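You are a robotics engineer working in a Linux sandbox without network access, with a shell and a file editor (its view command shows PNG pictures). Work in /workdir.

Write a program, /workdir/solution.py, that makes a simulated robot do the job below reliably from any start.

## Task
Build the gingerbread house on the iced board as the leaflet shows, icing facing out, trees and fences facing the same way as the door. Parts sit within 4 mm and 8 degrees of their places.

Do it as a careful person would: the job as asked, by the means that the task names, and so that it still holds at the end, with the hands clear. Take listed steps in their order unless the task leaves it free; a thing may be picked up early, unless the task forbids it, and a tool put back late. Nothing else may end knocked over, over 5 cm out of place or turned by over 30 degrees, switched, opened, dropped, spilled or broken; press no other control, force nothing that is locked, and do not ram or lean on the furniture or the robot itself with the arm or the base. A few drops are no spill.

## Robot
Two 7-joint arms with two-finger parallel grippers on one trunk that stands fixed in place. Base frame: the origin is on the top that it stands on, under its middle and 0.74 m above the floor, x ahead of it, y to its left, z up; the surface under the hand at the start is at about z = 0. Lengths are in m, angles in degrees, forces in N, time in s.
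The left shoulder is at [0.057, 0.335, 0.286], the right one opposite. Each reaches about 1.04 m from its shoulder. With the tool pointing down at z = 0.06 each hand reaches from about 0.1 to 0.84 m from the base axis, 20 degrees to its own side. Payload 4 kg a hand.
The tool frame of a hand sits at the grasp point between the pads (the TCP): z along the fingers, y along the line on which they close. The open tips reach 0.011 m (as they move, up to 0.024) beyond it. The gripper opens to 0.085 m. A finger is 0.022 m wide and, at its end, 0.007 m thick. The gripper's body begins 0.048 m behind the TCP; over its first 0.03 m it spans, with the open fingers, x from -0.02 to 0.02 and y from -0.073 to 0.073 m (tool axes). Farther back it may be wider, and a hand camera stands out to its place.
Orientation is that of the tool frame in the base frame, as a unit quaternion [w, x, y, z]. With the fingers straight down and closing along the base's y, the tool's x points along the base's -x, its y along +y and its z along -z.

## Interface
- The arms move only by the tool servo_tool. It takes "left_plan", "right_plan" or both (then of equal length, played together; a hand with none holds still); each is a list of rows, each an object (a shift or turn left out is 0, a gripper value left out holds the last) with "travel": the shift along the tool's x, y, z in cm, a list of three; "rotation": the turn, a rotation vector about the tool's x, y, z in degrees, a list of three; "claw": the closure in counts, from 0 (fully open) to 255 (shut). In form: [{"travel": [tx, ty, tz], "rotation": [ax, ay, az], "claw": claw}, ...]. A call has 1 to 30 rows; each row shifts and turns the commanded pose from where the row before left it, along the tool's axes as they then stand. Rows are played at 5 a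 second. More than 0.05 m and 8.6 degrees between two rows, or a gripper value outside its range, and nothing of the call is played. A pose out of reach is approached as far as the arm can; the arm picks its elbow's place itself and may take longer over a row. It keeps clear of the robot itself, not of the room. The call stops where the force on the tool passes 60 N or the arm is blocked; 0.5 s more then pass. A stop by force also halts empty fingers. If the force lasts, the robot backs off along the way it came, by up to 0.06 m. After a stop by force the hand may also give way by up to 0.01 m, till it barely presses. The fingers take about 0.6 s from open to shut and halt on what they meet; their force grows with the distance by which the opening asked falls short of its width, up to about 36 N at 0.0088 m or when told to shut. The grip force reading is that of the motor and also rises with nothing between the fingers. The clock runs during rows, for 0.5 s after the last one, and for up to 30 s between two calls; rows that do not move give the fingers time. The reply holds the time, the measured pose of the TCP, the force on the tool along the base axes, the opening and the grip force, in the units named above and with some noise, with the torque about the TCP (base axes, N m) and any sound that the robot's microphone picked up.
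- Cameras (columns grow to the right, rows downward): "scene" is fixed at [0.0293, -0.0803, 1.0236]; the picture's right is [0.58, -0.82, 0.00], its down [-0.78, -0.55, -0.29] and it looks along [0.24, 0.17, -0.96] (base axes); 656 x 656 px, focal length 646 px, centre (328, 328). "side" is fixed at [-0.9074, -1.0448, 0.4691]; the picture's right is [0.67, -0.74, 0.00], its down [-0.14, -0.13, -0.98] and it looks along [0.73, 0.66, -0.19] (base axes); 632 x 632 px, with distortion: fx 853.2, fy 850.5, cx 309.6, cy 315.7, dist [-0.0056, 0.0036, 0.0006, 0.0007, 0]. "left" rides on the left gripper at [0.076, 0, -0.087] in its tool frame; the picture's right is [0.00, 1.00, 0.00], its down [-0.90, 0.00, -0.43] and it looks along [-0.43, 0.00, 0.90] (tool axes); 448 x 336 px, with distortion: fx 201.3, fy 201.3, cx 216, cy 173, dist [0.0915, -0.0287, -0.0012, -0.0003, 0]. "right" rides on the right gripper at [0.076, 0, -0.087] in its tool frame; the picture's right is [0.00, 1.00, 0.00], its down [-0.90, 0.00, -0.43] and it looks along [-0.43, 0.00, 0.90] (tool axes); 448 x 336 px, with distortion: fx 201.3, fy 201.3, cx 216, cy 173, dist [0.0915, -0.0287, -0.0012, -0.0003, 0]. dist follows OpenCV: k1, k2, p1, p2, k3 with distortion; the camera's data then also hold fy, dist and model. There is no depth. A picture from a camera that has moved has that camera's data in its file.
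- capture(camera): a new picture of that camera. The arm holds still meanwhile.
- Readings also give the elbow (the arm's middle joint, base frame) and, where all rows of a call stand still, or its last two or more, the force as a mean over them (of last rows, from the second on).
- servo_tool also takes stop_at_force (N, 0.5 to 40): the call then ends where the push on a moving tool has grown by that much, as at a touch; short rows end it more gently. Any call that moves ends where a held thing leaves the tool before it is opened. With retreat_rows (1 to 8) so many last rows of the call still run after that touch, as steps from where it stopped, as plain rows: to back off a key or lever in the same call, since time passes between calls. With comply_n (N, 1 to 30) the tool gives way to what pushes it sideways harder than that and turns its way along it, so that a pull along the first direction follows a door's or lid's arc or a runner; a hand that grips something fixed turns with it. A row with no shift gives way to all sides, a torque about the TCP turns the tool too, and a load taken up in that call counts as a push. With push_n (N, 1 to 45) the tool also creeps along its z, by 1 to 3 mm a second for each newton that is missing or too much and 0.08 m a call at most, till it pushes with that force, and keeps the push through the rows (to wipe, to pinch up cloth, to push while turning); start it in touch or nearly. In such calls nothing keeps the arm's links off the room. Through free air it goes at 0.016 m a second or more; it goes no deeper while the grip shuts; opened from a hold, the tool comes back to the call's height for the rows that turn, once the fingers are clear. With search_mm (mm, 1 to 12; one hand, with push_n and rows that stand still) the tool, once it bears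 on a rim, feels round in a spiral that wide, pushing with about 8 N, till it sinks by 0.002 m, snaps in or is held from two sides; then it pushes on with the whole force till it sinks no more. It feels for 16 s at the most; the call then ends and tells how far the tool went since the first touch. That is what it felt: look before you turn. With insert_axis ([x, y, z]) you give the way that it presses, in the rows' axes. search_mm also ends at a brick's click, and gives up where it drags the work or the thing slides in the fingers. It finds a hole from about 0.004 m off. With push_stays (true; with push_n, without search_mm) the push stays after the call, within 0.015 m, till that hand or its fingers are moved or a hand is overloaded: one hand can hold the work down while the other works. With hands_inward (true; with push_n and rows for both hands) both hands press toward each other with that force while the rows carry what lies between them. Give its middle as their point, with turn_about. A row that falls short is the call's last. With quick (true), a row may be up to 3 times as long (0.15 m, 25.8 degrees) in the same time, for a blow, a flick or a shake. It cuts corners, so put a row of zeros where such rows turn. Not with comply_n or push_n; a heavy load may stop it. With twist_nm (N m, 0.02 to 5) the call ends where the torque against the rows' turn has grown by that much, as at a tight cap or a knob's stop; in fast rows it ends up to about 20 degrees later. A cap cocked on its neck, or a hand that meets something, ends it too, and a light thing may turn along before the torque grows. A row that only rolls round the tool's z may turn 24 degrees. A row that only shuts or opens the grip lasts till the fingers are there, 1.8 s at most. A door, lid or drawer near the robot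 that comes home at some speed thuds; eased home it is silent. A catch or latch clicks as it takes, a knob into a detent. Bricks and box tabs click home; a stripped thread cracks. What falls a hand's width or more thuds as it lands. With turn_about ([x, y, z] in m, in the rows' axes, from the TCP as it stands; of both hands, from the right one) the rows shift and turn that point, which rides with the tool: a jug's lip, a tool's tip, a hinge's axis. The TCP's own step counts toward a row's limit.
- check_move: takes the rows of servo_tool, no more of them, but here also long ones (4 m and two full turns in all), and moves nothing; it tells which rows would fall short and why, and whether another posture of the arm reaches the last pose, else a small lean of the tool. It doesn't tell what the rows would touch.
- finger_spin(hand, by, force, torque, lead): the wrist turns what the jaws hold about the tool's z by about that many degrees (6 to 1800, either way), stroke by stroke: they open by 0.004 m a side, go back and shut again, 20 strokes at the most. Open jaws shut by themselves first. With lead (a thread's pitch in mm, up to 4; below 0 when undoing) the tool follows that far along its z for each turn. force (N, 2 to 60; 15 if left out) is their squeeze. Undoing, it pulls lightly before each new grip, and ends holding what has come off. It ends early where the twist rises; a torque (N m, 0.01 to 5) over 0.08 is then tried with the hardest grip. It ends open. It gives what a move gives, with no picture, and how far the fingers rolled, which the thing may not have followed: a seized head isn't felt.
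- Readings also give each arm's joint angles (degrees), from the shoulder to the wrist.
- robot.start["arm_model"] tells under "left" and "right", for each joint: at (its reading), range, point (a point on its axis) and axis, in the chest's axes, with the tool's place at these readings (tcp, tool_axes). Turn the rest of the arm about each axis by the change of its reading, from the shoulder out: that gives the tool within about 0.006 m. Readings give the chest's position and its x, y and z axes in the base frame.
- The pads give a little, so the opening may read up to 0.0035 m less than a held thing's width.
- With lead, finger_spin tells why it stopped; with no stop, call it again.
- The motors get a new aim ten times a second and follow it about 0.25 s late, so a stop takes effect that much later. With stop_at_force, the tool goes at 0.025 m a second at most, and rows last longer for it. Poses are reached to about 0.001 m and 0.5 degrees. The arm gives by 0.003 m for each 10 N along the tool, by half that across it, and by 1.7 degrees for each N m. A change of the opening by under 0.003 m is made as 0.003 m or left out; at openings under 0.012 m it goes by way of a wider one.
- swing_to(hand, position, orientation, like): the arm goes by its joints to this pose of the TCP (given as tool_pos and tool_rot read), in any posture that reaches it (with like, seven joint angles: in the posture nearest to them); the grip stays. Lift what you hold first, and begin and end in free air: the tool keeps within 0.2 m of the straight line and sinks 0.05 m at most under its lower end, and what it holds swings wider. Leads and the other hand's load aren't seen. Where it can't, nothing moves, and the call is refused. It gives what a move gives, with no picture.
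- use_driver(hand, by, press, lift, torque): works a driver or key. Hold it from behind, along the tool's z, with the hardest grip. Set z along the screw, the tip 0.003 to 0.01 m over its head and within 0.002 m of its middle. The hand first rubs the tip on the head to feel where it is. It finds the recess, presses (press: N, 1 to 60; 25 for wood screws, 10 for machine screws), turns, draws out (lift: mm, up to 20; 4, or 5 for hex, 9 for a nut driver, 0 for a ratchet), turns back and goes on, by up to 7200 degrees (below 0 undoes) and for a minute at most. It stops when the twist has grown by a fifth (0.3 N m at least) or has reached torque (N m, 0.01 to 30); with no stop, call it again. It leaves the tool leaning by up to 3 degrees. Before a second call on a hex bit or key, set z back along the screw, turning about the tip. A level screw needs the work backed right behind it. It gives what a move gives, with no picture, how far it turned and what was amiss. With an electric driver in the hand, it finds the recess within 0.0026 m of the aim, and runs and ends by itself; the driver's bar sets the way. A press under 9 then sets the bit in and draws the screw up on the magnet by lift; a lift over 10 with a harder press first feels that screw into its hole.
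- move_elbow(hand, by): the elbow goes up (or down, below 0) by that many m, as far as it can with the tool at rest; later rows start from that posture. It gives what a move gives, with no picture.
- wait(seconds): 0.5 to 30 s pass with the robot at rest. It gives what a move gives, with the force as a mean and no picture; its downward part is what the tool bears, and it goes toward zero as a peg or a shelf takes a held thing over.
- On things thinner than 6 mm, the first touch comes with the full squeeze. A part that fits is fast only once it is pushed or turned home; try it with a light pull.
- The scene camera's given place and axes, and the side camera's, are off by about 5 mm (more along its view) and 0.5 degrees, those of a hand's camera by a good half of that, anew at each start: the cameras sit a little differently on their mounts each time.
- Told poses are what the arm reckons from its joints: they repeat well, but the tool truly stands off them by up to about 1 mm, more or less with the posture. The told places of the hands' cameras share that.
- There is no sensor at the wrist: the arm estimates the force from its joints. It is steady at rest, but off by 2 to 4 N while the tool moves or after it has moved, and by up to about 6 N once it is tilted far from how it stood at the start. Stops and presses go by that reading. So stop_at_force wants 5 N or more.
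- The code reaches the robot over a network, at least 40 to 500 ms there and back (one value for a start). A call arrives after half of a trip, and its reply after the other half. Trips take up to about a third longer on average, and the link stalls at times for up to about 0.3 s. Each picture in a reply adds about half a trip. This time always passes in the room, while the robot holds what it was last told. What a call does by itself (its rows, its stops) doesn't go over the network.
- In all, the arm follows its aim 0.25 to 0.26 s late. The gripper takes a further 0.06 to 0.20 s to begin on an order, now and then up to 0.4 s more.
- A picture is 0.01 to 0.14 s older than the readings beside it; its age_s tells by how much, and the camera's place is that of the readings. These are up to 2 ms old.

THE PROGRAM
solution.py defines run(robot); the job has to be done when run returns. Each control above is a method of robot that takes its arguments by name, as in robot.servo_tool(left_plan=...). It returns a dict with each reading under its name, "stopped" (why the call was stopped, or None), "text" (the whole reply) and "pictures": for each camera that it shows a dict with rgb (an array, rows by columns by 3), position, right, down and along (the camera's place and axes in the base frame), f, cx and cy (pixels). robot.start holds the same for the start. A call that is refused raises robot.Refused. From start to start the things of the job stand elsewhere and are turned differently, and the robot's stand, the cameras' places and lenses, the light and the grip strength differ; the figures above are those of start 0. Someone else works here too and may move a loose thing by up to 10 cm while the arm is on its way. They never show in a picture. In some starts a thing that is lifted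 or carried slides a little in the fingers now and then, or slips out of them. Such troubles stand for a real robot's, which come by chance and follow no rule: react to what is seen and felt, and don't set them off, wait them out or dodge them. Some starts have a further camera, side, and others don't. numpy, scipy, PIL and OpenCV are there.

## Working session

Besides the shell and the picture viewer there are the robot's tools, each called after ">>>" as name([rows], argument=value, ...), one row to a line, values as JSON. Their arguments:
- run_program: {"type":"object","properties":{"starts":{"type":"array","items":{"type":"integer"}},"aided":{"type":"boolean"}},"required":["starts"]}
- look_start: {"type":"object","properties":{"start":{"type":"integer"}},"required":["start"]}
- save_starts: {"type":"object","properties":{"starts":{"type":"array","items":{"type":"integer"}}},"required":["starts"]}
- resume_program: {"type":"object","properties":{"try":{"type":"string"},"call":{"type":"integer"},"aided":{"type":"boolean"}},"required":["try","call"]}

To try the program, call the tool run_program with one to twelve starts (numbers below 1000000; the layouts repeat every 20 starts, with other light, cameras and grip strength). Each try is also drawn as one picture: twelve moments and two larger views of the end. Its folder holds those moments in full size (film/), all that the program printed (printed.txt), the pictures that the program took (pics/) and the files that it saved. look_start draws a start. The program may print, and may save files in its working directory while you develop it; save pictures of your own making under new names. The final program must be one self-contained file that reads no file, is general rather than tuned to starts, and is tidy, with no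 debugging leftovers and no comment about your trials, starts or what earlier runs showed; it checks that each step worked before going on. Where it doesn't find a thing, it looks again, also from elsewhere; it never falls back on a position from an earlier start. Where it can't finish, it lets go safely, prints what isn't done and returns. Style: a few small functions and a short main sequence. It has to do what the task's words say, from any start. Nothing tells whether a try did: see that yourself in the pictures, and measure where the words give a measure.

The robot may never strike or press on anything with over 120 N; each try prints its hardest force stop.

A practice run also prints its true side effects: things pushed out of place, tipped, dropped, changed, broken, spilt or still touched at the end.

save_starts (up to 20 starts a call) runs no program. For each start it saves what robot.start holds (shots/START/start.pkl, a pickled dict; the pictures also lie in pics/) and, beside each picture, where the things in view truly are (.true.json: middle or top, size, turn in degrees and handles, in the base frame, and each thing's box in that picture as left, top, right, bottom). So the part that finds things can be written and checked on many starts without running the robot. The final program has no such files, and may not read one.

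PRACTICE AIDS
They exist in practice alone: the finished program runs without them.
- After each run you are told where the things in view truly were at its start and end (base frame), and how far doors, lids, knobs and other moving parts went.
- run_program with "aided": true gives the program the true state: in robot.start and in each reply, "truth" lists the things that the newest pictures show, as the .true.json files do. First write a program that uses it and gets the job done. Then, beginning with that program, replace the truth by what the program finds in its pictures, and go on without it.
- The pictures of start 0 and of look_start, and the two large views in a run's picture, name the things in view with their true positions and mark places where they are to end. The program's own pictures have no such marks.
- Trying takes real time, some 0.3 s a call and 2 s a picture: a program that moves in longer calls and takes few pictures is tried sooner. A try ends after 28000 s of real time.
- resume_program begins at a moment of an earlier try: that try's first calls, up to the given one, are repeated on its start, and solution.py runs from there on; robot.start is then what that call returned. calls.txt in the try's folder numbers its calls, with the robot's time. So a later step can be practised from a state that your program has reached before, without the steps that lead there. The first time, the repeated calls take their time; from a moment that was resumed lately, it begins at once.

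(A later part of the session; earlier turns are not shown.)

```bash
cd /workdir/dev; cat p2_see.py
```

```text
# ---------------------------------------------------------------- pictures

SPHERE = unit(np.indices((3, 3, 3)).reshape(3, -1).T - 1)


def ramp(value, zero, one):
    return np.clip((value - zero) / (one - zero), 0, 1)


class Camera:
    """What has been learnt about one camera: the error of its told pose and its white."""

    def __init__(self, doubt):
        self.mount, self.doubt, self.white = np.eye(4), doubt, np.ones(3)


class Shot:
    """A picture, with the grippers (bodies) and arm links (balls) as they stood."""

    def __init__(self, data, camera, hands, balls):
        u, _, v = np.linalg.svd(np.column_stack([data["right"], data["down"], data["along"]]))
        self.told, self.camera, self.hands, self.balls = frame(u @ v, data["position"]), camera, hands, balls
        self.rgb = data["rgb"].astype(np.float32)
        self.focal = np.array([data["f"], data.get("fy", data["f"])])
        self.centre = np.array([data["cx"], data["cy"]])
        self.dist = data.get("dist", np.zeros(5))
        self.nudge, self.maps = np.eye(4), {}

    @property
    def pose(self):
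        return self.told @ self.camera.mount @ self.nudge

    def pixels(self, points, T=np.eye(4)):
        q = carry(inv(self.pose) @ T, points)
        x, y = np.moveaxis((q[..., :2] / q[..., 2:].clip(1e-3)).clip(-1.7, 1.7), -1, 0)
        k1, k2, p1, p2, k3 = self.dist
        r = x * x + y * y
        s = r.clip(max=2.5)
        g = 1 + s * (k1 + s * (k2 + s * k3))
        bent = np.stack([x * g + 2 * p1 * x * y + p2 * (r + 2 * x * x), y * g + p1 * (r + 2 * y * y) + 2 * p2 * x * y], -1)
        return bent * self.focal + self.centre

    def covered(self, bodies, margin=3):
        """Mask of the pixels that these bodies or the robot may cover."""
        mask = np.zeros(self.rgb.shape[:2], np.uint8)
        for body in list(bodies) + self.hands:
            for prism in body.shape.prisms:
                if carry(inv(self.pose) @ body.pose, prism.corners)[..., 2].max() > 0:
                    near, far = np.round(self.pixels(prism.corners, body.pose)).astype(np.int32)
                    sides = np.stack([near, np.roll(near, 1, 0), np.roll(far, 1, 0), far], 1)
                    for face in (near, far, *sides):
                        cv2.fillPoly(mask, [face], 1)
        depth = carry(inv(self.pose), self.balls[:, :3])[:, 2]
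        for ball in self.balls[depth > self.balls[:, 3]]:
            cv2.fillConvexPoly(mask, cv2.convexHull(self.pixels(ball[:3] + ball[3] * SPHERE).astype(np.int32)), 1)
        mask[:2], mask[-2:], mask[:, :2], mask[:, -2:] = 1, 1, 1, 1
        return cv2.dilate(mask, np.ones((2 * margin + 1,) * 2, np.uint8))

    def hiding(self, shape, T, bodies):
        """Per pixel: 1 where a shape's outline may be hidden or mistaken, 2 where a wall's icing may be hidden too."""
        eye = self.pose[:3, 3]
        reach = norm(carry(T, shape.skin) - eye, axis=1).max()
        alike = ("red", "green") if shape is LOLLIPOP else (shape.colour,)
        mask = self.covered([b for b in bodies if b.shape.colour in alike or norm(b.middle - eye) < reach])
        return mask + self.covered([b for b in bodies if carry(inv(T), b.middle)[1] < 0], 2) if shape is WALL else mask

    def likeness(self, colour):
        """How much each pixel looks like a colour, 0 to 1."""
        if not self.maps:
            rgb = cv2.GaussianBlur(self.rgb, (0, 0), 0.6) / self.camera.white.astype(np.float32)
            r, g, b = np.log(rgb + 5).transpose(2, 0, 1)
            u, v = r - g, b - g
            self.maps = {
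                "brown": ramp(u, 0.27, 0.42) * ramp(u + v, 0.48, 0.34) * ramp(u + v, -0.3, -0.12),
                "red": ramp(u, 0.32, 0.5) * ramp(u + 1.5 * v, 0.08, 0.26),
                "green": ramp(u, -0.08, -0.28) * ramp(v, -0.1, -0.3),
                "yellow": ramp(u + v, -0.35, -0.6) * ramp(u, -0.05, 0.08),
                "white": rgb.min(2) / np.percentile(rgb.min(2), 98),
                "wood": ramp(u, 0.04, 0.09) * ramp(u, 0.36, 0.28) * ramp(v, -0.03, -0.08) * ramp(v, -0.5, -0.4),
            }
        return self.maps[colour]

    def bare(self):
        """How much each pixel looks like the bare table."""
        r, g, b = np.log(cv2.GaussianBlur(self.rgb, (0, 0), 1.2) + 5).transpose(2, 0, 1)
        wood = (self.likeness("wood") > 0.9) & (self.likeness("white") < 0.6) & (self.covered([]) == 0)
        if wood.sum() < 500:
            return self.likeness("wood").astype(np.float32)
        off = np.hypot(r - g - np.median((r - g)[wood]), b - g - np.median((b - g)[wood]))
        return (ramp(off, 0.075, 0.05) * (g < np.median(g[wood]) + 0.45)).astype(np.float32)

    def filled(self, colour):
        """The likeness with the thin lines of icing closed."""
        image = self.likeness(colour).astype(np.float32)
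        if colour in ("brown", "green", "red"):
            return cv2.morphologyEx(image, cv2.MORPH_CLOSE, np.ones((5, 5), np.uint8))
        return image.clip(max=1)


def sample(image, pixels, order=1):
    return map_coordinates(image, np.moveaxis(pixels[..., ::-1], -1, 0), order=order, mode="nearest")


def find_edges(shot, colour, pixels, normals, reach):
    """Where each normal leaves the colour, in pixels from its start, and whether it clearly does."""
    steps = np.arange(-reach - 2.5, reach + 2.6, 0.5)
    line = pixels[:, None] + steps[:, None] * normals[:, None]
    if colour == "any":
        profile = np.stack([np.log(sample(shot.rgb[..., c], line) + 5) for c in range(3)], -1)
    else:
        profile = sample(shot.likeness(colour), line)
    three = (profile[:, :-2] + profile[:, 1:-1] + profile[:, 2:]) / 3
    fall, sharp, steps = three[:, :-6] - three[:, 6:], profile[:, 3:-5] - profile[:, 5:-3], steps[4:-4]
    if colour == "any":
        fall, sharp = np.sqrt(norm(fall, axis=2)), np.sqrt(norm(sharp, axis=2))
    best = np.argmax((fall + 0.5 * sharp) * (1 - 0.3 * abs(steps) / reach), axis=1)
    clear = fall[np.arange(len(best)), best] > (0.15 if colour == "white" else 0.4)
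    offset = steps[best]
    for _ in range(2):
        line = pixels[:, None] + (offset[:, None] + np.linspace(-2, 2, 9))[..., None] * normals[:, None]
        rgb = np.stack([sample(shot.rgb[..., c], line) for c in range(3)], -1)
        contrast = rgb[:, 0] - rgb[:, -1]
        share = ((rgb - rgb[:, -1:]) * contrast[:, None]).sum(2) / ((contrast ** 2).sum(1)[:, None] + 1)
        offset = offset + (share[:, 1:-1].sum(1) / 2 - 1.75).clip(-0.8, 0.8)
    return offset, clear


def find_icing(shot, pixels, normals, reach):
    """Where each normal crosses a line of icing, in pixels from its start, and whether it clearly does."""
    steps = np.arange(-reach - 2, reach + 2.1, 0.5)
    profile = sample(shot.rgb[..., 2], pixels[:, None] + steps[:, None] * normals[:, None]) + 5
    windows = np.lib.stride_tricks.sliding_window_view(profile, 9, axis=1)
    ridge = np.log(windows[..., 3:6].mean(2) / windows[..., [0, -1]].max(2))
    rows, best = np.arange(len(pixels)), np.argmax(ridge * (1 - 0.3 * abs(steps[4:-4]) / reach), axis=1)
    mass = (windows[rows, best] - windows[rows, best][:, [0, -1]].max(1, keepdims=True)).clip(1e-3)
    return steps[4:-4][best] + mass @ np.linspace(-2, 2, 9) / mass.sum(1), ridge[rows, best] > 0.25


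def visible_rim(shot, shape, T, mask, floor):
    """Of the outline that nothing hides: pixels, normals, colours, how far a twist moves each along its normal, and
    how much each counts, which is little on an edge that is seen end on."""
    eye = carry(inv(T), shot.pose[:3, 3])
    points, out, along, colours = shape.rim(eye)
    pixels = shot.pixels(points, T)
    tangent = unit(shot.pixels(points + 1e-4 * along, T) - pixels)
    normals = tangent[:, ::-1] * [1, -1]
    normals *= np.sign(((shot.pixels(points + 1e-4 * out, T) - pixels) * normals).sum(1))[:, None]
    slope = np.stack([((shot.pixels(points + 1e-5 * e, T) - pixels) * normals).sum(1) for e in np.eye(3)], 1) / 1e-5
    worth = ramp(norm(np.cross(along, unit(points - eye)), axis=1), 0.1, 0.6)
    free = (sample(mask, pixels, 0) <= (colours == "icing")) & (carry(T, points)[:, 2] > floor)
    return pixels[free], normals[free], colours[free], np.c_[slope, np.cross(points, slope)][free], worth[free]


def equations(jacobian, colours, offset, weight):
    """Normal equations for a small motion, allowing for the whole outline looking a little swollen or shrunk."""
    rows = np.c_[jacobian, colours != "icing", offset]
    sums = rows.T * weight @ rows
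    sums -= np.outer(sums[6], sums[6]) / (sums[6, 6] + 0.4 ** -2)
    return sums[:6, :6], sums[:6, 7]


def measure(shot, shape, T, mask, reach, floor=-1.0):
    """Normal equations for moving the shape onto its edges, and counts of edges met and due."""
    pixels, normals, colours, jacobian, worth = visible_rim(shot, shape, T, mask, floor)
    offset, clear = np.zeros(len(pixels)), np.zeros(len(pixels), bool)
    for colour in set(colours):
        own = colours == colour
        lines = pixels[own], normals[own], reach
        offset[own], clear[own] = find_icing(shot, *lines) if colour == "icing" else find_edges(shot, colour, *lines)
    weight = worth * clear / (1 + (offset / (0.3 * reach)) ** 2) / (0.5 * reach) ** 2
    return *equations(jacobian, colours, offset, weight), worth[clear & (abs(offset) < 1.2)].sum(), worth.sum()


def loosened(hessian, gradient, shot, T, slack):
    """The same equations, allowing for the camera's pose being a little off in this shot."""
    to_shape = adjoint(inv(T) @ shot.pose)
    damp = inv(np.eye(6) + hessian @ to_shape @ np.diag(slack ** 2) @ to_shape.T)
    return damp @ hessian, damp @ gradient


SLACK = spread(0.3, 0.06)


def prior_for(shape, sigma):
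    to_centre = adjoint(shift(*-shape.middle))
    return to_centre.T @ np.diag(sigma ** -2.0) @ to_centre


@dataclass
class Match:
    """A fitted pose, with the numbers of outline points that meet an edge and that are in view."""
    pose: np.ndarray = None
    met: float = 0
    due: float = 0

    @property
    def share(self):
        return self.met / max(self.due, 12)

    @property
    def evidence(self):
        return self.met - 0.5 * (self.due - self.met)


def fit(shots, shape, guess, sigma, bodies=(), reaches=(6, 4, 3, 2, 1.5, 1.5), floor=-1.0, slack=SLACK):
    """The pose near a guess (sigma: in the shape's axes) that lays the outline on the pictures' edges."""
    masks = [shot.hiding(shape, guess, bodies) for shot in shots]
    T, prior = guess, prior_for(shape, sigma)
    for reach in reaches:
        hessian, gradient, met, due = prior.copy(), prior @ twist_of(inv(T) @ guess), 0, 0
        for shot, mask in zip(shots, masks):
            h, g, m, d = measure(shot, shape, T, mask, reach, floor)
            h, g = loosened(h, g, shot, T, slack)
            hessian, gradient, met, due = hessian + h, gradient + g, met + m, due + d
        T = T @ motion(np.linalg.solve(hessian, gradient))
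    return Match(T, met, due)


def best_fit(shots, shape, guesses, sigma, bodies=(), **options):
    """The best match from several first guesses."""
    fits = [fit(shots, shape, T, sigma, bodies, **options) for T in guesses]
    return max(fits, key=lambda found: found.evidence, default=Match())


def insight(shot, shape, T, room):
    """How much a picture would tell about the pose of a shape on the board, as a normal matrix."""
    *_, colours, jacobian, worth = visible_rim(shot, shape, T, shot.hiding(shape, T, room.pieces()), room.icing)
    return equations(jacobian, colours, np.zeros(len(colours)), worth)[0]


def face_colours(shot, piece, bodies):
    """Of the face that a flat piece shows: whether it is the -y one, whether it is iced, and whether it has a red door."""
    eye = carry(inv(piece.pose), shot.pose[:3, 3])
    points = piece.shape.filling(2 * MM, 2.4 * MM) * [1, 0, 1] + [0, np.sign(eye[1]) * 3.5 * MM, 0]
    pixels = shot.pixels(points, piece.pose)
    nearer = [b for b in bodies if carry(inv(piece.pose), b.middle)[1] * np.sign(eye[1]) > 0.01]
    free = (sample(shot.covered(nearer, 1), pixels, 0) == 0) & (points[:, 2] > piece.shape.floor)
    door = free & (abs(points[:, 0]) < 8 * MM) & (abs(points[:, 2] - 31 * MM) < 9 * MM)
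    icing = (sample(shot.likeness(piece.shape.colour), pixels[free]) < 0.6).sum() / max(free.sum(), 1)
    red = (sample(shot.likeness("red"), pixels[door]) > 0.5).sum() / max(door.sum(), 1)
    return eye[1] < 0, icing, red, free.mean()


def calibrate(shots, board):
    """Adjust the cameras' mounts and the board's pose to all these pictures of the board."""
    cameras = list(dict.fromkeys(shot.camera for shot in shots))
    masks, guess = [shot.covered([]) for shot in shots], board
    prior = np.concatenate([spread([20, 20, 0.7], [0.1, 0.1, 5])] + [c.doubt for c in cameras]) ** -2.0
    for reach in (9, 7, 5, 3, 2, 1.5, 1.5):
        drift = np.concatenate([twist_of(inv(board) @ guess)] + [-twist_of(c.mount) for c in cameras])
        hessian, gradient = np.diag(prior), prior * drift
        for shot, mask in zip(shots, masks):
            h, g = loosened(*measure(shot, BOARD, board, mask, reach)[:2], shot, board, SLACK)
            link, k = np.eye(6, len(prior)), 6 + 6 * cameras.index(shot.camera)
            link[:, k:k + 6] = -adjoint(inv(board) @ shot.pose)
            hessian, gradient = hessian + link.T @ h @ link, gradient + link.T @ g
        steps = np.linalg.solve(hessian, gradient).reshape(-1, 6)
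        board = board @ motion(steps[0])
        for camera, step in zip(cameras, steps[1:]):
            camera.mount = camera.mount @ motion(step)
    return board


def balance_white(shots, board):
    """Take each camera's white from the board."""
    for camera in {shot.camera for shot in shots}:
        colours = []
        for shot in (shot for shot in shots if shot.camera is camera):
            pixels = shot.pixels(BOARD.probes()[0], board)
            pixels = pixels[sample(shot.covered([]), pixels, 0) == 0]
            colours.append(np.column_stack([sample(shot.rgb[..., c], pixels) for c in range(3)]))
            shot.maps = {}
        colours = np.concatenate(colours)
        if len(colours) > 20:
            camera.white = np.median(colours, axis=0) / np.median(colours[:, 1])


CELL = 3 * MM
TABLE = np.stack(np.meshgrid(np.arange(-0.2, 0.85, CELL), np.arange(-0.8, 0.8, CELL), indexing="ij"), -1)


class Overlay:
    """Several pictures laid over each other on level planes above the table."""

    def __init__(self, shots, bodies=()):
        self.shots, self.layers, self.planes = shots, {}, {}
        self.clear = [1.0 - shot.covered(bodies, 1).astype(np.float32) for shot in shots]

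    def plane(self, z):
        if z not in self.planes:
            points = np.insert(TABLE[::4, ::4], 2, z, axis=-1)
            cells = np.indices(TABLE.shape[:2], np.float32)[::-1] / 4
            self.planes[z] = [cv2.remap(s.pixels(points).astype(np.float32), *cells, cv2.INTER_LINEAR,
                                        borderMode=cv2.BORDER_REPLICATE) for s in self.shots]
        return self.planes[z]

    def votes(self, images, z):
        """Per cell at this height: the sum of the images over the views that see it, and their number."""
        total, count = 0, 0
        for image, clear, pixels in zip(images, self.clear, self.plane(z)):
            seen = cv2.remap(clear, pixels, None, cv2.INTER_NEAREST)
            total, count = total + seen * cv2.remap(image, pixels, None, cv2.INTER_LINEAR), count + seen
        return total, count

    def layer(self, colour, z):
        key = colour, round(z / 0.006) * 0.006
        if key not in self.layers:
            total, count = self.votes([shot.filled(colour) for shot in self.shots], key[1])
            self.layers[key] = (total / count.clip(min(1.5, len(self.shots)))) ** 2
        return self.layers[key]

    def clutter(self):
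        """Points up to a hand's height at which most of the views do not see the bare table."""
        images, points, standing = [shot.bare() for shot in self.shots], [], True
        for z in np.arange(0.006, 0.11, 0.012):
            total, count = self.votes(images, z)
            standing = standing & (total < 0.4 * count)
            solid = cv2.morphologyEx(standing.astype(np.uint8), cv2.MORPH_OPEN, np.ones((4, 4), np.uint8))[::2, ::2] > 0
            points.append(np.insert(TABLE[::2, ::2][solid], 2, z, 1))
        return np.concatenate(points)

    def search(self, shape, rest, count, floor=0.0, angles=np.arange(0, 360, 5), where=True):
        """The likeliest poses of a shape that lies as in rest, at any place and heading."""
        inside, outside, colours = shape.probes()
        centre = carry(rest, shape.middle) * [1, 1, 0]
        inside, outside = carry(rest, inside) - centre, carry(rest, outside) - centre
        keep = inside[:, 2] > floor
        inside, outside, colours = inside[keep], outside[keep], colours[keep]
        core = np.argmin(norm(inside[:, :2], axis=1) + (colours != colours[0]))
        near = np.ones((2 * int(norm(inside[core, :2]) / CELL) + 1,) * 2, np.uint8)
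        likely = (cv2.dilate(self.layer(colours[core], inside[core, 2]), near) > 0.3) & where
        likely[:50], likely[-40:], likely[:, :50], likely[:, -50:] = 0, 0, 0, 0
        if likely.sum() > 12000:
            likely[::2], likely[:, ::2] = 0, 0
        cells = np.flatnonzero(likely)
        turns, score = np.array([turn("z", a)[:2, :3] for a in angles]), np.zeros((len(angles), len(cells)), np.float32)
        for points, weight in ((inside, 1.0), (outside, -1.0)):
            for point, colour in zip(points, colours):
                offsets = np.round(turns @ point / CELL).astype(int) @ [TABLE.shape[1], 1]
                score += weight / len(points) * self.layer(colour, max(point[2], 0)).take(cells + offsets[:, None], mode="clip")
        places, found = TABLE.reshape(-1, 2)[cells], []
        while len(found) < count and score.size and score.max() > 0.05:
            a, c = np.unravel_index(score.argmax(), score.shape)
            found.append(shift(*places[c]) @ turn("z", angles[a]) @ shift(*-centre) @ rest)
            period = 360 if shape in (BOARD, LOLLIPOP) else 180
            alike = abs((angles - angles[a] + period / 2) % period - period / 2) < 25
            score[np.ix_(alike, norm(places - places[c], axis=1) < 0.02)] = 0
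        return found
```

```bash
cd /workdir/dev; cat p4_site.py p5_plan.py
```

```text
# ---------------------------------------------------------------- finding things

KIT = {GABLE: 2, SLAB: 2, WALL: 2, FENCE: 2, TREE: 2, CHIMNEY: 1, LOLLIPOP: 1}


def play_in_hand(load):
    """How far a load may be from where it is thought to be: it slides and pivots between the pads, but hardly else."""
    across = abs(load.pose[1, :3]) > 0.9
    if load.shape is LOLLIPOP:
        return spread(np.where(across, 0.6, 1.5), 2)
    return spread(np.where(across, 0.6, 3), np.where(across, 6, 0.1 if load.shape.flat else 0.5))


def fit_resting(shots, part, guess, bodies):
    """Fit a piece that keeps its height and its tilt."""
    axes = abs(guess[:3, :3].T)
    sigma = spread(axes @ [4, 4, 0.4], axes @ [0.2, 0.2, 5])
    return fit(shots, part, guess, sigma, bodies, floor=part.flat * 0.021)


def overlap(first, second):
    points = carry(inv(first.pose) @ second.pose, second.shape.filling(3 * MM))
    return first.shape.distance(points).min() < MM


class Site:
    """The robot's arms and cameras, and the room as far as they have seen it."""

    def __init__(self, robot):
        self.robot, self.room, self.camera = robot, Room(), Camera(spread(8, 0.6))
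        self.arms = [Arm(robot, side, self.room) for side in ("left", "right")]
        self.arms[0].other, self.arms[1].other = self.arms[::-1]

    def overview(self, reply=None):
        data = (reply or self.robot.capture(camera="scene"))["pictures"]["scene"]
        shot = Shot(data, self.camera, [], np.concatenate([arm.bulk() for arm in self.arms]) * [1, 1, 1, 1.15])
        keep(shot, "scene")  # DEV
        return shot

    def find_board(self, shots, sigma):
        guesses = Overlay(shots).search(BOARD, shift(z=0.018), 4)
        return best_fit(shots, BOARD, guesses, sigma)

    def get_bearings(self):
        """Draw the hands back, and find the board and the leaflet behind it well enough to move about."""
        scene = [self.overview(self.robot.start)]
        for arm in self.arms:
            arm.move(frame(arm.tool[:3, :3], (min(arm.tool[0, 3], 0.36), arm.tool[1, 3], 0.29)))
        hands = [arm.look() for arm in self.arms]
        for arm in self.arms:
            arm.park()
        scene.append(self.overview())
        for shots in (scene, hands):
            found = self.find_board(shots, spread(9, [0.5, 0.5, 5]))
            say("board", found)  # DEV
            if found.share > 0.5:
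                break
        else:
            raise Trouble("the board is not to be seen")
        board = self.room.board = Body(BOARD, found.pose)
        behind = (TABLE[..., 0] > carry(board.pose, BOARD.skin)[:, 0].max() + 0.04) & (abs(TABLE[..., 1] - board.middle[1]) < 0.35)
        guesses = Overlay(shots, [board]).search(LEAFLET, np.eye(4), 5, 0, np.arange(-16, 17, 2), behind)
        found = best_fit(shots, LEAFLET, guesses, spread([9, 9, 2], [0.5, 0.5, 5]), [board])
        say("leaflet", found)  # DEV
        if found.share < 0.3:
            raise Trouble("the leaflet is not to be seen")
        self.room.fixed += [Body(LEAFLET, found.pose), Body(WINDOW_WALL, found.pose)]
        self.room.unseen = Body(UNSEEN, found.pose)
        return shots

    def tour(self, offset=0.0):
        """Pictures of the board from close by, and of the table on both sides of it."""
        near, wide = [], []
        for arm, side in zip(self.arms, (1, -1)):
            arm.clear_the_way()
            near += [arm.view(self.room.board.pose[:3, 3], 0.24, -side * heading, tilt) for heading, tilt in ((90, 32), (45, 10), (-15, 32))]
            wide += [arm.view((x + offset, side * (y + offset), 0), 0.33, 0, 12)
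                     for x, y in ((0.17, 0.12), (0.38, 0.22), (0.38, 0.45), (0.17, 0.45))]
        self.arms[1].park()
        return [shot for shot in near if shot], [shot for shot in wide if shot]

    def first_survey(self):
        first, room = self.get_bearings(), self.room
        near, wide = self.tour()
        found = self.find_board(near, spread([9, 9, 1], [0.1, 0.1, 5]))
        say("board", found, len(near), len(wide))  # DEV
        if found.share < 0.2:
            raise Trouble("the board is not to be seen")
        if first[0].camera is self.camera:
            correction = found.pose @ inv(room.board.pose)
            self.camera.mount = inv(first[0].told) @ correction @ first[0].told
            for body in room.fixed[1:] + [room.unseen]:
                body.pose = correction @ body.pose
        shots = first + near + wide
        room.board.pose = calibrate(shots, found.pose)
        balance_white(shots, room.board.pose)
        say("board", show(room.board.pose), [show(c.mount) for c in (self.camera, self.arms[0].camera, self.arms[1].camera)])  # DEV
        self.take_stock(shots[1:])

    def survey(self, offset):
        """Look everywhere again, as things are not where they were."""
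        room = self.room
        room.clutter = None
        near, wide = self.tour(offset)
        shots = [self.overview()] + near + wide
        guesses = [room.board.pose] + Overlay(shots).search(BOARD, shift(z=0.018), 3)
        found = best_fit(shots, BOARD, guesses, spread([9, 9, 0.3], [0.05, 0.05, 5]))
        say("board", found)  # DEV
        room.move_board(found.pose)
        self.take_stock(shots)

    def take_stock(self, shots):
        """Find the pieces that are still loose, and whatever else stands on the table."""
        room = self.room
        overlay, room.loose = Overlay(shots, room.fixed[:2] + room.built), []
        for part, count in KIT.items():
            count -= sum(piece.shape is part for piece in room.built)
            guesses = overlay.search(part, part.rest, count + 5, part.flat * 0.02) if count else []
            fits = [fit_resting(shots, part, T, room.pieces()) for T in guesses]
            for found in sorted(fits, key=lambda found: -found.share):
                piece = Body(part, found.pose, found.share)
                if count and found.share > 0.45 and not any(overlap(piece, other) for other in room.pieces()):
                    room.loose.append(piece)
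                    count -= 1
                    say("  found", part.name, found, error(self, piece))  # DEV
            if count: say("  MISSING", part.name, [round(f.share, 2) for f in fits])  # DEV
        room.clutter = cKDTree(Overlay(shots, room.fixed[:2] + [room.board] + room.pieces()).clutter())

    def refit(self, piece, shot, trust):
        """Make sure that a loose piece is still in its place, and correct its pose by this picture as far as trusted."""
        found = fit_resting([shot], piece.shape, piece.pose, self.room.pieces(piece))
        distance, angle = apart(piece.pose @ shift(*piece.shape.middle), found.pose @ shift(*piece.shape.middle))
        say("  refit", piece.shape.name, show(inv(piece.pose) @ found.pose), "%d/%d" % (found.met, found.due), error(self, Body(piece.shape, found.pose)))  # DEV
        if found.share < 0.52 * piece.share or distance > 9 * MM or angle > 12:
            raise Trouble(f"the {piece.shape.name} is not where it was")
        piece.pose = piece.pose @ motion(twist_of(inv(piece.pose) @ found.pose) * trust)

    def close_view(self, target, *direction):
        for arm in sorted(self.arms, key=lambda arm: norm(arm.stand[0, :2] - target[:2])):
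            shot = arm.clear_the_way() and arm.view(target, *direction)
            if shot:
                return shot
        raise Trouble("no hand can get a close look")

    def shows_door(self, piece):
        """Look at the faces of a flat piece, and turn its pose so that the icing is toward -y; tells whether it has a door."""
        for way in np.sign(piece.pose[0, 1]) * np.array([1, -1]):
            heading = np.degrees(np.arctan2(way * piece.pose[1, 1], way * piece.pose[0, 1]))
            shot = self.close_view(piece.middle, 0.24, heading, 42, (15, -15, 40, -40), (1, 0.7))
            self.refit(piece, shot, [0.5, 0, 0, 0, 0, 0])
            front, icing, red, seen = face_colours(shot, piece, self.room.pieces(piece))
            say("  face", front, "icing %.2f red %.2f seen %.2f" % (icing, red, seen))  # DEV
            if icing > 0.1:
                piece.pose = piece.pose @ turn("z", 0 if front else 180)
                return red > 0.5
        raise Trouble(f"the icing of the {piece.shape.name} is not to be seen")

    def true_up(self, shots, bodies):
        """True pictures up against the board, whose place is taken as the first of them has it."""
        room = self.room
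        level, free = spread([4, 4, 0.2], [0.03, 0.03, 2]), spread(2, 0.25)
        board = fit(shots, BOARD, room.board.pose, level, bodies, slack=spread(1, 0.2)).pose
        board = fit(shots[:1], BOARD, board, level / 2, bodies, (4, 2, 1.5)).pose
        views = [fit([shot], BOARD, board, free, bodies, slack=np.zeros(6)) for shot in shots]
        say("  board", show(inv(room.board.pose) @ board), [("%d/%d" % (v.met, v.due), show(inv(board) @ v.pose)) for v in views])  # DEV
        if sum(view.met - 0.4 * view.due for view in views) < 0:
            raise Trouble("the board is not where it was")
        room.move_board(board)
        for shot, view in zip(shots, views):
            shot.nudge = inv(shot.pose) @ board @ inv(view.pose) @ shot.pose
        return shots

    def regard(self, worker, piece, sigma):
        """The pose of a piece on or over the board, measured against the board."""
        room, part, guess = self.room, piece.shape, piece.pose
        shots = self.true_up([worker.look(), worker.other.look()], room.pieces() + [piece])
        found = fit(shots, part, guess, sigma, room.pieces(), floor=room.icing)
        if found.met < 0.7 * found.due - 3:
            slid = [guess @ shift(*part.middle) @ shift(x, 0, z) @ turn("y", a) @ shift(*-part.middle)
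                    for x in (0, -0.007, 0.007) for z in (0, -0.007, 0.006, 0.012) for a in (0, -14, 14)]
            other = best_fit(shots, part, slid, sigma, room.pieces(), floor=room.icing)
            say("  slid?", "%d/%d" % (found.met, found.due), "%d/%d" % (other.met, other.due), show(inv(guess) @ other.pose))  # DEV
            if other.share > 0.65 and other.evidence > found.evidence + 12:
                found = other
        note_fit(shots, part, guess, found.pose, room)  # DEV
        say("  regard", part.name, show(inv(guess) @ found.pose), "%d/%d" % (found.met, found.due), error(self, Body(part, found.pose)))  # DEV
        if found.met < 0.4 * found.due - 6:
            raise Trouble(f"the {part.name} is not to be seen where it should be")
        return found.pose

    def look_over(self):
        """Measure the built pieces anew from three sides; tells which of them are not to be seen."""
        room, unseen = self.room, []
        house, heading = carry(room.board.pose, (0, 0, 0.03)), np.degrees(np.arctan2(*room.board.pose[1::-1, 0]))
        shots = [self.close_view(house + 0.03 * np.cos(np.radians(a)) * -room.board.pose[:3, 0], 0.25, heading + a, 35) for a in (0, 90, 180)]
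        self.true_up(shots, room.pieces())
        for piece in room.built:
            leans = [piece.pose @ turn("x", a) for a in ((0, -4, 4) if piece.shape.flat else (0,))]
            found = best_fit(shots, piece.shape, leans, spread(1.5, [3, 1, 1]), room.pieces(piece), floor=room.icing)
            note_fit(shots, piece.shape, piece.pose, found.pose, room)  # DEV
            say("  over", piece.shape.name, show(inv(piece.pose) @ found.pose), "%d/%d" % (found.met, found.due), error(self, Body(piece.shape, found.pose)))  # DEV
            if found.evidence > 10:
                piece.pose = found.pose
            elif found.met < 0.35 * found.due - 6:
                unseen.append(piece)
        return unseen


# ---------------------------------------------------------------- the leaflet, and how to carry out a step of it

@dataclass(eq=False)
class Way:
    """A piece's poses from its seat: down to just over it, and then into the mouth of its slot."""
    approach: list
    dip: list


@dataclass(eq=False)
class Step:
    """A piece's seat on the board, the ways that lead there, and the turns that leave it alike."""
    name: str
    part: Part
    seat: np.ndarray
    ways: list
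    turns: tuple = (0,)
    door: bool = False


def up(mm, heading=0):
    return shift(z=mm * MM) @ turn("z", heading)


def corner_first(half_length, tilt):
    """Ways that dip one corner into the slot and slide it to the end, so that the other corner must fit."""
    def pose(side, along, height, share):
        corner = side * half_length * MM
        return shift(corner + side * along * MM, 0, height * MM) @ turn("y", side * tilt * share) @ shift(-corner)

    return [Way([pose(s, -2.2, 38, 1), pose(s, -2.2, 17, 1)],
                [pose(s, -2.2, 14, 1), pose(s, -2.2, 9.3, 1), pose(s, 1.2, 9.3, 1), pose(s, 1.8, 6.5, 0), up(6)]) for s in (1, -1)]


def leaflet_steps():
    def slot(x, y, heading=0):
        return shift(x * MM, y * MM, -12 * MM) @ turn("z", heading)

    def roof(side):
        return slot(0, 35, 90 - 90 * side) @ shift(52 * MM, 0, 61 * MM) @ turn("y", 40) @ shift(x=-34.2 * MM) @ turn("z", 90)

    between_gables = [Way([up(85, a), up(40, a), up(40), up(18)], [up(14), up(8)]) for a in (25, -25)]
    sides = (("left", -1), ("right", 1))
    return [Step("door gable", GABLE, slot(0, -10), corner_first(45, 3.5), door=True),
            Step("window gable", GABLE, slot(0, 80, 180), corner_first(45, 3.5)),
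            *[Step(f"{name} wall", WALL, slot(41.5 * s, 35, 90 * s), between_gables) for name, s in sides],
            *[Step(f"{name} roof slab", SLAB, roof(s), [Way([up(30), up(12)], [up(4), up(2)])], (0, 180)) for name, s in sides],
            Step("chimney", CHIMNEY, slot(0, 35) @ up(103), [Way([up(35), up(10)], [up(5), up(3)])], (0, 180)),
            *[Step(f"{name} tree", TREE, slot(66 * s, -52), corner_first(9, 13)) for name, s in sides],
            Step("lollipop", LOLLIPOP, slot(26, -52), [Way([up(40), up(18)], [up(14), up(8)])], tuple(range(0, 360, 15))),
            *[Step(f"{name} fence", FENCE, slot(52 * s, -94), corner_first(30, 5)) for name, s in sides]]


@dataclass(eq=False)
class Plan:
    """held: the piece in the tool frame; seat and way as in a step; q_pick and q_entry: joint angles over both places."""
    cost: float
    arm: Arm
    held: np.ndarray
    width: float
    seat: np.ndarray
    way: Way
    hover: float = 0.0
    q_pick: np.ndarray = None
    q_seat: np.ndarray = None
    q_entry: np.ndarray = None


def tilt_of(T):
    """The angle between a pose's z and the vertical."""
    return np.degrees(np.arccos(abs(T[..., 2, 2]).clip(max=1)))


def grasps(piece):
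    """The tool poses that take hold of a piece, each with the width there and how awkward it is."""
    part = piece.shape
    for rank, (upright, width) in enumerate(part.holds):
        reach = reach_of_tips(width)
        tips = [(a, b * width / 2, reach) for a in (-0.011, 0.011) for b in (-1, 1)]
        for flip in (0, 180):
            for lean in sorted({s * lean for lean in part.leans for s in (1, -1)}):
                G = upright @ turn("z", flip) @ turn("y", lean) @ shift(z=0.011 - reach)
                G = piece.pose @ shift(z=max(0, part.floor - carry(G, tips)[:, 2].min())) @ G
                G = shift(z=max(0, 1.5 * MM - carry(G, tips)[:, 2].min())) @ G
                if G[2, 2] < -0.45:
                    yield G, width, 0.3 * rank + (tilt_of(G) / 28) ** 2


def opening(width, to_take):
    """How far the fingers open to take a piece, or to let it go."""
    return min(width + (0.016 if to_take else 0.006), 0.08)


def tightness(arm, poses, q, gap, piece):
    """The cost of how near the arm comes to other things at these poses: infinite if it would touch them."""
    room, balls = arm.room, arm.outline(poses, q, gap)
    free = min(distance_from(room.fixed + room.pieces(piece), balls, False), arm.off_itself(poses, q), arm.off_other(poses, q, True) - 0.01)
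    if min(free, distance_from([room.board], balls)) < 0.4 * MM:
        return np.inf
    return 3 * ramp(free, 0.015, 0) + min(6.0, ramp(room.off_clutter(balls), 0.01, 0).sum() / 40)


def work_out(plan, piece):
    """Complete a plan by the moves at both ends, and add to its cost."""
    arm, room = plan.arm, plan.arm.room
    grasp = piece.pose @ inv(plan.held)
    lowest = carry(grasp, gripper(round(opening(plan.width, True) / MM)).skin)[:, 2].min()
    plan.hover = max(carry(piece.pose, piece.shape.skin)[:, 2].max() + 0.018 - lowest, 0.035)
    pick = np.array([grasp, shift(z=plan.hover / 2) @ grasp, shift(z=plan.hover) @ grasp])
    place = np.array([room.board.pose @ plan.seat @ T @ inv(plan.held) for T in [np.eye(4), plan.way.dip[1]] + plan.way.approach[::-1]])
    q_pick, q_place = arm.follow(plan.q_pick, pick), arm.follow(plan.q_seat, place)
    if q_pick is None or q_place is None:
        plan.cost = np.inf
        return plan
    plan.q_pick, plan.q_entry = q_pick[-1], q_place[-1]
    plan.cost += tightness(arm, place, q_place, opening(plan.width, False), piece)
    if plan.cost < np.inf:
        plan.cost += tightness(arm, pick, q_pick, opening(plan.width, True), piece)
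    return plan


def can_carry(plan, piece):
    arm, room = plan.arm, plan.arm.room
    start = shift(z=plan.hover) @ piece.pose @ inv(plan.held)
    entry = room.board.pose @ plan.seat @ plan.way.approach[0] @ inv(plan.held)
    with room.without(piece), arm.supposing(plan.width):
        return arm.route(start, plan.q_pick, entry, plan.q_entry, Body(piece.shape, plan.held), alone=True) is not None


def plans(arms, step, piece):
    """The ways to bring a piece to its seat with one grasp, best first. A wall's iced side is left to the other hand."""
    board, rough, done = arms[0].room.board.pose, [], []
    tools, widths, awkward = map(np.array, zip(*grasps(piece)))
    held = inv(tools) @ piece.pose
    for arm in arms:
        q_pick, pick_cost = arm.kin.postures(tools)
        options = [(i, step.seat @ turn("z", a)) for i in np.flatnonzero(np.isfinite(pick_cost)) for a in step.turns]
        options = [(i, seat) for i, seat in options if (seat @ inv(held[i]))[2, 2] < -0.25]
        if options:
            seated = np.array([board @ seat @ inv(held[i]) for i, seat in options])
            for (i, seat), tilt, q, cost in zip(options, tilt_of(seated), *arm.kin.postures(seated)):
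                cost += pick_cost[i] + awkward[i] + (tilt / 45) ** 2 + abs(q - q_pick[i]).max() / 150
                cost += 1.5 * (piece.shape is WALL and (board @ seat)[1, 1] * arm.stand[0, 1] < 0)
                rough += [Plan(cost, arm, held[i], widths[i], seat, way, 0.0, q_pick[i], q) for way in step.ways]
    rough = sorted((plan for plan in rough if plan.cost < 20), key=lambda plan: plan.cost)
    while rough or done:
        best = min(done, key=lambda plan: plan.cost, default=None)
        if rough and (best is None or rough[0].cost < best.cost):
            done += [plan for plan in [work_out(rough.pop(0), piece)] if plan.cost < np.inf]
        else:
            done.remove(best)
            if can_carry(best, piece):
                yield best


def facing(arm, target, across):
    """Postures from which an arm's camera sees a point, those first that are near and look along a direction."""
    q, lenses = arm.kin.repertoire
    sight = target - lenses[:, :3, 3]
    x, y, z = np.einsum("nij,ni->jn", lenses[:, :3, :3], sight)
    distance = norm(sight, axis=1)
    keep = np.flatnonzero((abs(x) < 0.65 * z) & (abs(y + 0.2 * z) < 0.32 * z) & (abs(distance - 0.27) < 0.11))
    keep = keep[np.argsort(distance[keep] / (0.3 + abs(unit(sight[keep]) @ across)) + 0.01 * arm.kin.strain(q[keep]))]
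    return lenses[keep] @ inv(LENS), q[keep]


def lookouts(plan, load):
    """Where the other hand can be to see the load's place when poised and its height when seated: doubt (mm), pose, joints."""
    worker, watcher, room, part = plan.arm, plan.arm.other, plan.arm.room, load.shape
    poses = [room.board.pose @ plan.seat @ T for T in (plan.way.approach[0], plan.way.approach[-1], np.eye(4))]
    tools = np.array(poses) @ inv(load.pose)
    bulk = worker.balls(tools, worker.kin.solve(tools, [plan.q_entry] * 3)[0], plan.width)
    keep_off = np.concatenate([*bulk, worker.stand, load_balls(tools, load)])
    hands = [Body(gripper(round(plan.width / MM)), tool) for tool in tools]
    known = [prior_for(part, play_in_hand(load)) + insight(worker.imagine(tools[i], [hands[i]]), part, poses[i], room) for i in (1, 2)]

    def doubt(tool):
        shots = [watcher.imagine(tool, [hands[i], Body(gripper(85), tool)], bulk[i, 9:-4]) for i in (1, 2)]
        total = [before + insight(shot, part, T, room) for before, shot, T in zip(known, shots, poses[1:])]
        first, last = np.sqrt(np.diagonal(inv(total), axis1=1, axis2=2))
        return (norm(first * [1, 1, 1, 0.03, 0.03, 0]) + norm(last * [0, 0, 1, 0, 0.015, 0])) / MM

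    def is_free(tool, q):
        balls = watcher.balls([tool], q[None], OPEN)[0, 1:]
        return ball_gap(balls, keep_off) > 0.012 and room.clearance(balls) > 0.015 and watcher.off_itself([tool], q[None]) > 0.015

    free = (found for found in zip(*facing(watcher, carry(poses[1], part.middle), tools[1][:3, 1])) if is_free(*found))
    return sorted(((doubt(tool), tool, q) for tool, q in islice(free, 60)), key=lambda found: found[0])


def detours(arms, step, piece):
    """Steps that lay a piece down in a free place from where one grasp brings it to its seat, with their costs."""
    room, part = arms[0].room, piece.shape
    spots = [np.array([[x, y, 0.02, 0.03]]) for x in np.arange(0.14, 0.5, 0.05) for y in np.arange(-0.35, 0.36, 0.05)]
    with room.without(piece):
        spots = [s[0, :3] for s in spots if min(distance_from(room.bodies(), s, False), room.off_clutter(s)[0]) > 0.04]
    rise = [inv(part.rest) @ up(mm) @ part.rest for mm in (40, 10, 5)]
    for spot in sorted(spots, key=lambda spot: norm(spot - piece.middle))[:24:2]:
        for heading in range(0, 360, 60):
            pose = shift(*spot[:2]) @ turn("z", heading) @ shift(*-carry(part.rest, part.middle) * [1, 1, 0]) @ part.rest
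            aside = Step(f"{step.name} laid aside", part, inv(room.board.pose) @ pose, [Way(rise[:1], rise[1:])])
            first = next(plans(arms, aside, piece), None)
            with room.without(piece):
                second = first and next(plans(arms, step, Body(part, pose)), None)
            if second:
                yield first.cost + second.cost, aside
```

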